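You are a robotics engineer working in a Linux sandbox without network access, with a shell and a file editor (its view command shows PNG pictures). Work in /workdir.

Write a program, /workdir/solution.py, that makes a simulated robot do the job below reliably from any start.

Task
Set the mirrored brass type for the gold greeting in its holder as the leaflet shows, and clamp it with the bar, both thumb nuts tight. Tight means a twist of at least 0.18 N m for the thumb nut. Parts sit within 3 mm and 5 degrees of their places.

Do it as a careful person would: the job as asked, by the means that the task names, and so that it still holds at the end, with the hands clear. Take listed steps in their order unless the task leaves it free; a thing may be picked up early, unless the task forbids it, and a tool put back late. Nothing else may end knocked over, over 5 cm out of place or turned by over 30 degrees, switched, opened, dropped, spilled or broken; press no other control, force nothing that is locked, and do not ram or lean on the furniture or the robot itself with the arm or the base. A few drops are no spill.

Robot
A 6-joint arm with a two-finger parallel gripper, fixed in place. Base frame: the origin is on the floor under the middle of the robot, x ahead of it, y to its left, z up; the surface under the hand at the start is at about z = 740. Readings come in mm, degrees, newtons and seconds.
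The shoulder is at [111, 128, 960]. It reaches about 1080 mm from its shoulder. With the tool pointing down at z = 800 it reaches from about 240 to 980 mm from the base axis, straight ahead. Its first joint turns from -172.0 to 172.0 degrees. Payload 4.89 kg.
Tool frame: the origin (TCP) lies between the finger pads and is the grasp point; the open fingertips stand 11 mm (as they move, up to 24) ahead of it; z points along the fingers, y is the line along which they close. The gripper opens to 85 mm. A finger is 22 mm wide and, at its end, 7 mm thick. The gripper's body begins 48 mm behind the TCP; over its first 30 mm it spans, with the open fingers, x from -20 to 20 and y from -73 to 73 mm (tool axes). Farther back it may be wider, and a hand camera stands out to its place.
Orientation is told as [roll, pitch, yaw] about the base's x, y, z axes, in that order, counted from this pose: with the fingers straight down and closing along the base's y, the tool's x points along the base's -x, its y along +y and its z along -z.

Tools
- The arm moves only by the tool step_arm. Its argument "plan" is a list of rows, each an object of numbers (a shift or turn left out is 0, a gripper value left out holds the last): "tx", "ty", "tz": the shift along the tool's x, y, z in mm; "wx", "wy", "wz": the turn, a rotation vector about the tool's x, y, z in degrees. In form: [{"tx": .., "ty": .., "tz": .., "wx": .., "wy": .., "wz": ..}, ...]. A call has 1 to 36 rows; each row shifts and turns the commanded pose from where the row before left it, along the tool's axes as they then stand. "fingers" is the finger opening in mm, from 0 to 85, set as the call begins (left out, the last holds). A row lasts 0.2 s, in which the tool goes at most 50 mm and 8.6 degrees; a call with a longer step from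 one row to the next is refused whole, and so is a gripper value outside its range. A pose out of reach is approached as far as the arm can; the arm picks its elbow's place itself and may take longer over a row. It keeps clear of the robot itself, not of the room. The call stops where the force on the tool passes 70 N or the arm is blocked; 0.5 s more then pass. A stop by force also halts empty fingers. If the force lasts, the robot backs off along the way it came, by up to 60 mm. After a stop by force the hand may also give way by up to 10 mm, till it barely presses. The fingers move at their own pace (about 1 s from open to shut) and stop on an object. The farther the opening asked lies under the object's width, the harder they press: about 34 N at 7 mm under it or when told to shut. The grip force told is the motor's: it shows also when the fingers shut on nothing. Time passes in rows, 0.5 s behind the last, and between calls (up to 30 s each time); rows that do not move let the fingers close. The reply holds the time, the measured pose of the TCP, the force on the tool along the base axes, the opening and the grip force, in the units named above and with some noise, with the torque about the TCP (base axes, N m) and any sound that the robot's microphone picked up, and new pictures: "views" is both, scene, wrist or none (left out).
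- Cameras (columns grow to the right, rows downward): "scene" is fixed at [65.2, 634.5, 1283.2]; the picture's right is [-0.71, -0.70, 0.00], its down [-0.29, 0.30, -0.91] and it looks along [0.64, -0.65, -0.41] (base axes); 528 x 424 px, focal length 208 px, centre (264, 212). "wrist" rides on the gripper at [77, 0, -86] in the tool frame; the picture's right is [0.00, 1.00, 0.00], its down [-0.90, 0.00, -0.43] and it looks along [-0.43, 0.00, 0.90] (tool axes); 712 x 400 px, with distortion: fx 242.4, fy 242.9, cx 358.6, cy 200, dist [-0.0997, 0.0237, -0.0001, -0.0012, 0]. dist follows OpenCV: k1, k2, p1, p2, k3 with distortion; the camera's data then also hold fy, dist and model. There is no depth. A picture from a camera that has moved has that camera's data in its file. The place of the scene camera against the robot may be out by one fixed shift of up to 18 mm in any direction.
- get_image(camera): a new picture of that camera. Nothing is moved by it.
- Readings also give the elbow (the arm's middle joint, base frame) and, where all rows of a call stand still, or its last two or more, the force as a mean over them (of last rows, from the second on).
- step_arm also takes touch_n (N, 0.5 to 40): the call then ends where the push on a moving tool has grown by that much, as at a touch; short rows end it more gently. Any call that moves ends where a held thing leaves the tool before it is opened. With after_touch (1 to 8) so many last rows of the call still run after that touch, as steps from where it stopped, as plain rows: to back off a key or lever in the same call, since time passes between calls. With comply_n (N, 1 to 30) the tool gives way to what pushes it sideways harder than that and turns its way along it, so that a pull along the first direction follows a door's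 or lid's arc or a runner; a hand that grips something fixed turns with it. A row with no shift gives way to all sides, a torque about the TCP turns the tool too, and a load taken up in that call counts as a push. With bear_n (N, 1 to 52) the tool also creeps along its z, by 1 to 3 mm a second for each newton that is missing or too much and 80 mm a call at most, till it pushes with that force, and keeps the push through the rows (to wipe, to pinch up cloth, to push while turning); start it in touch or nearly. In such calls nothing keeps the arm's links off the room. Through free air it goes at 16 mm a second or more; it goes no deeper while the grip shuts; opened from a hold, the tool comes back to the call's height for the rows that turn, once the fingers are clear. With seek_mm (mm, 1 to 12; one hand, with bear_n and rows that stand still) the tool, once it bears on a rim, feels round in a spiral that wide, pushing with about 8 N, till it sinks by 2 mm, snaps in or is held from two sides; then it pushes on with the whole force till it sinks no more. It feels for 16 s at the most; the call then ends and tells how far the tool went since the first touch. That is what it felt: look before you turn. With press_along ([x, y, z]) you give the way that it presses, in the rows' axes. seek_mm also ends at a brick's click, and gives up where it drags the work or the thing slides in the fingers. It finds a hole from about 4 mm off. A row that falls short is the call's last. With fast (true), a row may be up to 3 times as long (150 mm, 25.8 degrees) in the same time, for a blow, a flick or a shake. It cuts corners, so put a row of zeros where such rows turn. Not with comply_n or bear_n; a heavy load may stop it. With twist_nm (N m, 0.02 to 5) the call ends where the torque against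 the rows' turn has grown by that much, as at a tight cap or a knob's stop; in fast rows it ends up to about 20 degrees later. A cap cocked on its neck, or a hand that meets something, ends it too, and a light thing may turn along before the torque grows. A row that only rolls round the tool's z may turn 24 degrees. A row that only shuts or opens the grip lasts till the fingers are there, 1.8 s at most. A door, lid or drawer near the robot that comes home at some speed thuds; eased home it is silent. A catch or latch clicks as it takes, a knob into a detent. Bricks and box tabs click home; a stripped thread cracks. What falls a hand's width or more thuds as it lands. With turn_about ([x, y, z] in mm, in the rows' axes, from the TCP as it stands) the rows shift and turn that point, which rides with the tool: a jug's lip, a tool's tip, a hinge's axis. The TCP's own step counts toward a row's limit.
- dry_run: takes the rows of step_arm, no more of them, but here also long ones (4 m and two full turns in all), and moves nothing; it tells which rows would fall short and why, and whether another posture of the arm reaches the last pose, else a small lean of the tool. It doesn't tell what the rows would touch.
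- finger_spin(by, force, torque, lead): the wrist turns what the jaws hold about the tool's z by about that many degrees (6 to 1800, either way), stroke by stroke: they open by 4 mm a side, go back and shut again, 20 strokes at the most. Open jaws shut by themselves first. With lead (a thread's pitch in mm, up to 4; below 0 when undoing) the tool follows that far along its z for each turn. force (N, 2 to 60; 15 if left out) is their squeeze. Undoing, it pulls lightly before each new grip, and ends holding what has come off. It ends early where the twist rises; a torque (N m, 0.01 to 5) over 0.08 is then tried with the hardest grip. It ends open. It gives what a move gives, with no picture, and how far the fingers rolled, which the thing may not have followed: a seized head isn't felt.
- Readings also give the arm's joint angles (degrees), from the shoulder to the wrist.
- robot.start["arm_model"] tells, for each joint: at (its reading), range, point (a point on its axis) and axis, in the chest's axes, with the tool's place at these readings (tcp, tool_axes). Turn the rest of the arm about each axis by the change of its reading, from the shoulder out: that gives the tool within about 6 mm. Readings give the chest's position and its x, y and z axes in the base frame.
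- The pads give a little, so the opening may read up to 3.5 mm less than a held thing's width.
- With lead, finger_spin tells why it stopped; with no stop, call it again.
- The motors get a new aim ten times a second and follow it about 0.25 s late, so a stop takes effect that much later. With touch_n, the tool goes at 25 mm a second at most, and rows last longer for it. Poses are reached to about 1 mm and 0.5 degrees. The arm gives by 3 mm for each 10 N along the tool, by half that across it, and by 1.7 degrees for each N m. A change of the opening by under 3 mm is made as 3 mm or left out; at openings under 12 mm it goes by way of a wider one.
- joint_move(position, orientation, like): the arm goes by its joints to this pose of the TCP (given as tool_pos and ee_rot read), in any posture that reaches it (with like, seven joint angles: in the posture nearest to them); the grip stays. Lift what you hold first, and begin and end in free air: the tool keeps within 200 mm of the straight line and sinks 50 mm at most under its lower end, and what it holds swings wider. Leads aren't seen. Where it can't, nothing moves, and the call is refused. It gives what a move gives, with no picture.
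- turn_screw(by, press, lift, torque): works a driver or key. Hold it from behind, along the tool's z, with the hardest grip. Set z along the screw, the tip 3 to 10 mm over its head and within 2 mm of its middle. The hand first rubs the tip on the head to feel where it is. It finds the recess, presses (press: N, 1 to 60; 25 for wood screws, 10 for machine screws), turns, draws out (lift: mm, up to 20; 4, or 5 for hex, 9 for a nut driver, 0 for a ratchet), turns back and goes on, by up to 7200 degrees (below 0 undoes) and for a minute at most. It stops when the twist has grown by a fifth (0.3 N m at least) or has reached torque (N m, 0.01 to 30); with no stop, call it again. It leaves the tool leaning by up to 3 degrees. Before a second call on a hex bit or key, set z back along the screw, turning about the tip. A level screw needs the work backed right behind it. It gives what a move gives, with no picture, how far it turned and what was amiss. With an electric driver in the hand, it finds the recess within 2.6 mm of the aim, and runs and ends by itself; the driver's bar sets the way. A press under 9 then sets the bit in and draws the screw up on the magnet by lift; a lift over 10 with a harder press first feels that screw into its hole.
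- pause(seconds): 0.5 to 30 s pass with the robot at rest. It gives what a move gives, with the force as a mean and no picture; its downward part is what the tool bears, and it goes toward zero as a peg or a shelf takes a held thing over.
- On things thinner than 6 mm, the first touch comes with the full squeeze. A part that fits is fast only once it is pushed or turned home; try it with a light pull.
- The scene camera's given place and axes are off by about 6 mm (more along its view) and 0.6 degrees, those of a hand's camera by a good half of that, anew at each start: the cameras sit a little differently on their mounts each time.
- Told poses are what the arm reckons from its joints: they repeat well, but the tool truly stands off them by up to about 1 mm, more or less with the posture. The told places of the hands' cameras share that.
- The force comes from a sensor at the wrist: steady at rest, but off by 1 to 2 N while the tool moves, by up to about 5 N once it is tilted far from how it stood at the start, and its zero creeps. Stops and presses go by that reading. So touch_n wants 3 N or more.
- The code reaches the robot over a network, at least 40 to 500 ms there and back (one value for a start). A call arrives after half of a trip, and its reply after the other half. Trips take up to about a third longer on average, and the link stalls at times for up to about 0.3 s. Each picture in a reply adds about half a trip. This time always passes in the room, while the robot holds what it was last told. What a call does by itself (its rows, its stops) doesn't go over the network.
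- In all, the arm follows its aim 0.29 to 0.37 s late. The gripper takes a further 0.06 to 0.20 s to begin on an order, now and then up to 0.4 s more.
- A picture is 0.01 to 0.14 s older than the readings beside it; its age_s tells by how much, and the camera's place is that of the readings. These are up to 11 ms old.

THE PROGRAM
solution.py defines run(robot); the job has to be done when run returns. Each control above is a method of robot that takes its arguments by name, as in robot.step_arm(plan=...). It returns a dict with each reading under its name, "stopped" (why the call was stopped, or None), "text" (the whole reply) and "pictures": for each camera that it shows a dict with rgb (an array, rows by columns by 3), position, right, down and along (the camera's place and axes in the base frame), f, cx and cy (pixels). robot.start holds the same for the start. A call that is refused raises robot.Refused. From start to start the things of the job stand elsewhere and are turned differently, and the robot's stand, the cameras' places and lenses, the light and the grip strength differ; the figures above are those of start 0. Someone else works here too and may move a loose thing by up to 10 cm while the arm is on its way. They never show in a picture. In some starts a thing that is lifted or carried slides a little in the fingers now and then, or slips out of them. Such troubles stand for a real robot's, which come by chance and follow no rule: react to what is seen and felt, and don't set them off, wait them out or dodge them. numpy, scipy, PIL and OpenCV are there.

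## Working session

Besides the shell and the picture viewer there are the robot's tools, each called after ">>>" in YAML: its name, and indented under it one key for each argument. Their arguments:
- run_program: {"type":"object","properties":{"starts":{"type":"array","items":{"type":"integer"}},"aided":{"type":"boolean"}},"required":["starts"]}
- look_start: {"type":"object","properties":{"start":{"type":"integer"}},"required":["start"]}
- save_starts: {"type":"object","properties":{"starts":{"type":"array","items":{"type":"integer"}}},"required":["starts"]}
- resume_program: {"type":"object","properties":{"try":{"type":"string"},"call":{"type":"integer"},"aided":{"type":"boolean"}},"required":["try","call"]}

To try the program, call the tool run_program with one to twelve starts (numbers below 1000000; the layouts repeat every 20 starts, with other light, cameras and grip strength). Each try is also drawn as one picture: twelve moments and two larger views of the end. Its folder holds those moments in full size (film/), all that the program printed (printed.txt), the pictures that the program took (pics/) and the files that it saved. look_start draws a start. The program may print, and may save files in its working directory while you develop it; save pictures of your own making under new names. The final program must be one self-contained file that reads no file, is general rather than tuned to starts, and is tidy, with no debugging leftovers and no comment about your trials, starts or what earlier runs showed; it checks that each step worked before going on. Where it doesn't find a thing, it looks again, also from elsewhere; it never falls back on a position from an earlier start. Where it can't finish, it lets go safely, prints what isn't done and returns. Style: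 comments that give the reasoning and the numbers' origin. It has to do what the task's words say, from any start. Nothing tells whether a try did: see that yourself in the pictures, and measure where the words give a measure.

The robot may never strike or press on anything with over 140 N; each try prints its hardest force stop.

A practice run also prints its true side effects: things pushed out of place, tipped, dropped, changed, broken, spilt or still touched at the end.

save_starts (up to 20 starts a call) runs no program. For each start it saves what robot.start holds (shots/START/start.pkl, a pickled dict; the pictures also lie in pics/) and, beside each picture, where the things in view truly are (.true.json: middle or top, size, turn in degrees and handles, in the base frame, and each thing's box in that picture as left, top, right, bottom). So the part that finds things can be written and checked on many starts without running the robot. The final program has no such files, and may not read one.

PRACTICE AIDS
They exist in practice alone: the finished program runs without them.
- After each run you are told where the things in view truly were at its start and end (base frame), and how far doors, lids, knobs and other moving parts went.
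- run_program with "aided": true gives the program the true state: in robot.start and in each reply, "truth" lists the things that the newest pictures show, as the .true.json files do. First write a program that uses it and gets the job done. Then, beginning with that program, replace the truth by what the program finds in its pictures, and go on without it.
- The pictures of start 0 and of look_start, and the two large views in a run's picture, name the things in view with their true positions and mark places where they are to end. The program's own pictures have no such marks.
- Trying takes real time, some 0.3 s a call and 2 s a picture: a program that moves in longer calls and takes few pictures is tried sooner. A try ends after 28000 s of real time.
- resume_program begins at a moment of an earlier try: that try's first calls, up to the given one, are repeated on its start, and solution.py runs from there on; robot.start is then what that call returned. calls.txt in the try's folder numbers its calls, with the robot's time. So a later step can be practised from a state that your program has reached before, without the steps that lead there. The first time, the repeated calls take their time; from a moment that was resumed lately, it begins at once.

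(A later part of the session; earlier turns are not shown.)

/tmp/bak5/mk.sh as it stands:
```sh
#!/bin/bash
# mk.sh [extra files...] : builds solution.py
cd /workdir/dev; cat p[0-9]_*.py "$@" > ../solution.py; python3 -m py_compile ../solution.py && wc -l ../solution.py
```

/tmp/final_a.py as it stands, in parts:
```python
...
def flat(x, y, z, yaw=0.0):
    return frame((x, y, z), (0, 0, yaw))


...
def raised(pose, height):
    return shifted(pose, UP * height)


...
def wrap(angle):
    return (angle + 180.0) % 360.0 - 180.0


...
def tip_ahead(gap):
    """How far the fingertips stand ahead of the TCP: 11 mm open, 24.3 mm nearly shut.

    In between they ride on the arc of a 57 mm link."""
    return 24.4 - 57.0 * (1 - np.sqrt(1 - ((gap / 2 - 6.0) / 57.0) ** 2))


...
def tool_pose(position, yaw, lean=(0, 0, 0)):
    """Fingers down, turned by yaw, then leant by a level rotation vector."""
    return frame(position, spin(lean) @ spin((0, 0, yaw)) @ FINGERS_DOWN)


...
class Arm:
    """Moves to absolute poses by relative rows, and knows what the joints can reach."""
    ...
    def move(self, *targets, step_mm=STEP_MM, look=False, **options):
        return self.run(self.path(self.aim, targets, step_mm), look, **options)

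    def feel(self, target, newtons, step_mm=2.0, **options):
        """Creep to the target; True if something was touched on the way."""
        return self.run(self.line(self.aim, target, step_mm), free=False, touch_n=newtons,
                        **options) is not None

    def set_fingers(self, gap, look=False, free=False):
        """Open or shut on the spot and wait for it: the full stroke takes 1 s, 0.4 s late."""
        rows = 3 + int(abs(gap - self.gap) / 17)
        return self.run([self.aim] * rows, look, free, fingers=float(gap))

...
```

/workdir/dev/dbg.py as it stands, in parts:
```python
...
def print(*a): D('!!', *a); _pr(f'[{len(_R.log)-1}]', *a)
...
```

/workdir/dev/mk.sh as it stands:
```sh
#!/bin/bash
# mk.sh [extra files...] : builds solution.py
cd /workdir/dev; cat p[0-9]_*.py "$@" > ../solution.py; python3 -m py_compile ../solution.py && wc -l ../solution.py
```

```bash
cd /workdir/dev; cat > probe3.py <<'E'


def run(robot):
    a = Arm(robot)
    for x, y in ((677, -264), (488, -172)):
        tool = tool_pose((x, y, 772.5 + tip_ahead(26)), -26)
        a.move(raised(tool, 90), fingers=38.0)
        a.move(raised(tool, 14))
        a.feel(tool, 6, 3)
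        base = a.aim
        a.run([a.aim] * 4, free=False); zero = a.reply['moment'][2]
        a.set_fingers(0); y0 = a.reply['ee_rot'][2]
        s = a.run([base @ flat(0, 0, 0, d) for d in range(1, 37)], free=False, twist_nm=0.18)
        print((x, y), a.reply['gripper_force'], (s or 'no stop')[:60], 'turned %.1f' % wrap(y0 - a.reply['ee_rot'][2]), 'M %.2f' % (a.reply['moment'][2] - zero))
        a.set_fingers(38); a.move(raised(a.aim, 90), step_mm=15)
    a.move(raised(tool_pose((582, -218, 800), -26), 200), look=True)
E
./mk.sh probe3.py
```

```text
2145 ../solution.py
```

>>> resume_program:
  try: "057_start535"
  call: 332

```text
start 535: the program ran to its end; ended at 1261 s after 17 calls; force stops 0; side effects: none; picture: runs/059_start535/film.png
truly, at the start (base frame, mm): type holder middle [582.0, -218.0, 760.0], turned -26.0 degrees; brass star block middle [548.0, -30.0, 763.0], turned -78.0 degrees; letter w block middle [523.0, 87.0, 763.0], turned -78.0 degrees; letter i block middle [709.0, 4.0, 763.0], turned -78.0 degrees; letter t block middle [629.0, -13.0, 763.0], turned -78.0 degrees; letter h block middle [696.0, 63.0, 763.0], turned -78.0 degrees; letter l block middle [479.0, 210.0, 756.0], turned 113.0 degrees; letter o block middle [616.0, 46.0, 763.0], turned -78.0 degrees; letter v block middle [511.0, 146.0, 763.0], turned -78.0 degrees; letter e block middle [684.0, 122.0, 763.0], turned -78.0 degrees; brass heart block middle [536.0, 29.0, 763.0], turned -78.0 degrees; clamp bar middle [625.0, -430.0, 764.0], turned -2.0 degrees; thumb nut middle [719.0, -506.0, 755.0], turned -6.0 degrees; thumb nut middle [624.0, -491.0, 755.0], turned 74.0 degrees; letter k block middle [591.0, 163.0, 763.0], turned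 -78.0 degrees; orange t-shirt middle [520.0, 518.0, 776.0], its own corners (two of the hem, then the upper outer ends) [[525.0, 439.0, 745.0], [517.0, 511.0, 745.0], [619.0, 568.0, 745.0], [444.0, 463.0, 745.0]], the middle of its top edge [543.0, 602.0, 749.0], 20% lying open
truly, at the end (base frame, mm): type holder middle [582.0, -218.0, 760.0], turned -26.0 degrees; brass star block middle [524.0, -215.0, 768.0], turned 154.0 degrees; letter w block middle [552.0, -228.0, 768.0], turned 154.0 degrees; letter i block middle [575.0, -239.0, 768.0], turned 154.0 degrees; letter t block middle [593.0, -248.0, 768.0], turned 154.0 degrees; letter h block middle [618.0, -260.0, 768.0], turned 154.0 degrees; letter l block middle [542.0, -174.0, 768.0], turned 154.0 degrees; letter o block middle [565.0, -185.0, 768.0], turned 154.0 degrees; letter v block middle [590.0, -197.0, 768.0], turned 154.0 degrees; letter e block middle [612.0, -208.0, 768.0], turned 154.0 degrees; brass heart block middle [636.0, -220.0, 768.0], turned 154.0 degrees; clamp bar middle [583.0, -218.0, 765.0], turned -26.0 degrees; thumb nut middle [677.0, -264.0, 776.0], turned -102.0 degrees; thumb nut middle [488.0, -172.0, 776.0], turned 97.0 degrees; leaflet middle [870.0, -210.0, 873.0], turned -90.0 degrees; clamp board middle [624.0, -460.0, 749.0], turned -92.0 degrees
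(677, -264) 19.8 stopped in row 4: the torque grew by the amount asked; the c turned 2.8 M 0.01
(488, -172) 19.8 stopped in row 15: the torque grew by the amount asked; the  turned 13.3 M -0.03
```

```bash
cd /workdir/dev && ./mk.sh && cmp ../solution.py ../runs/057_start535/solution.py && echo "final file restored"
```

```text
2129 ../solution.py
final file restored
```

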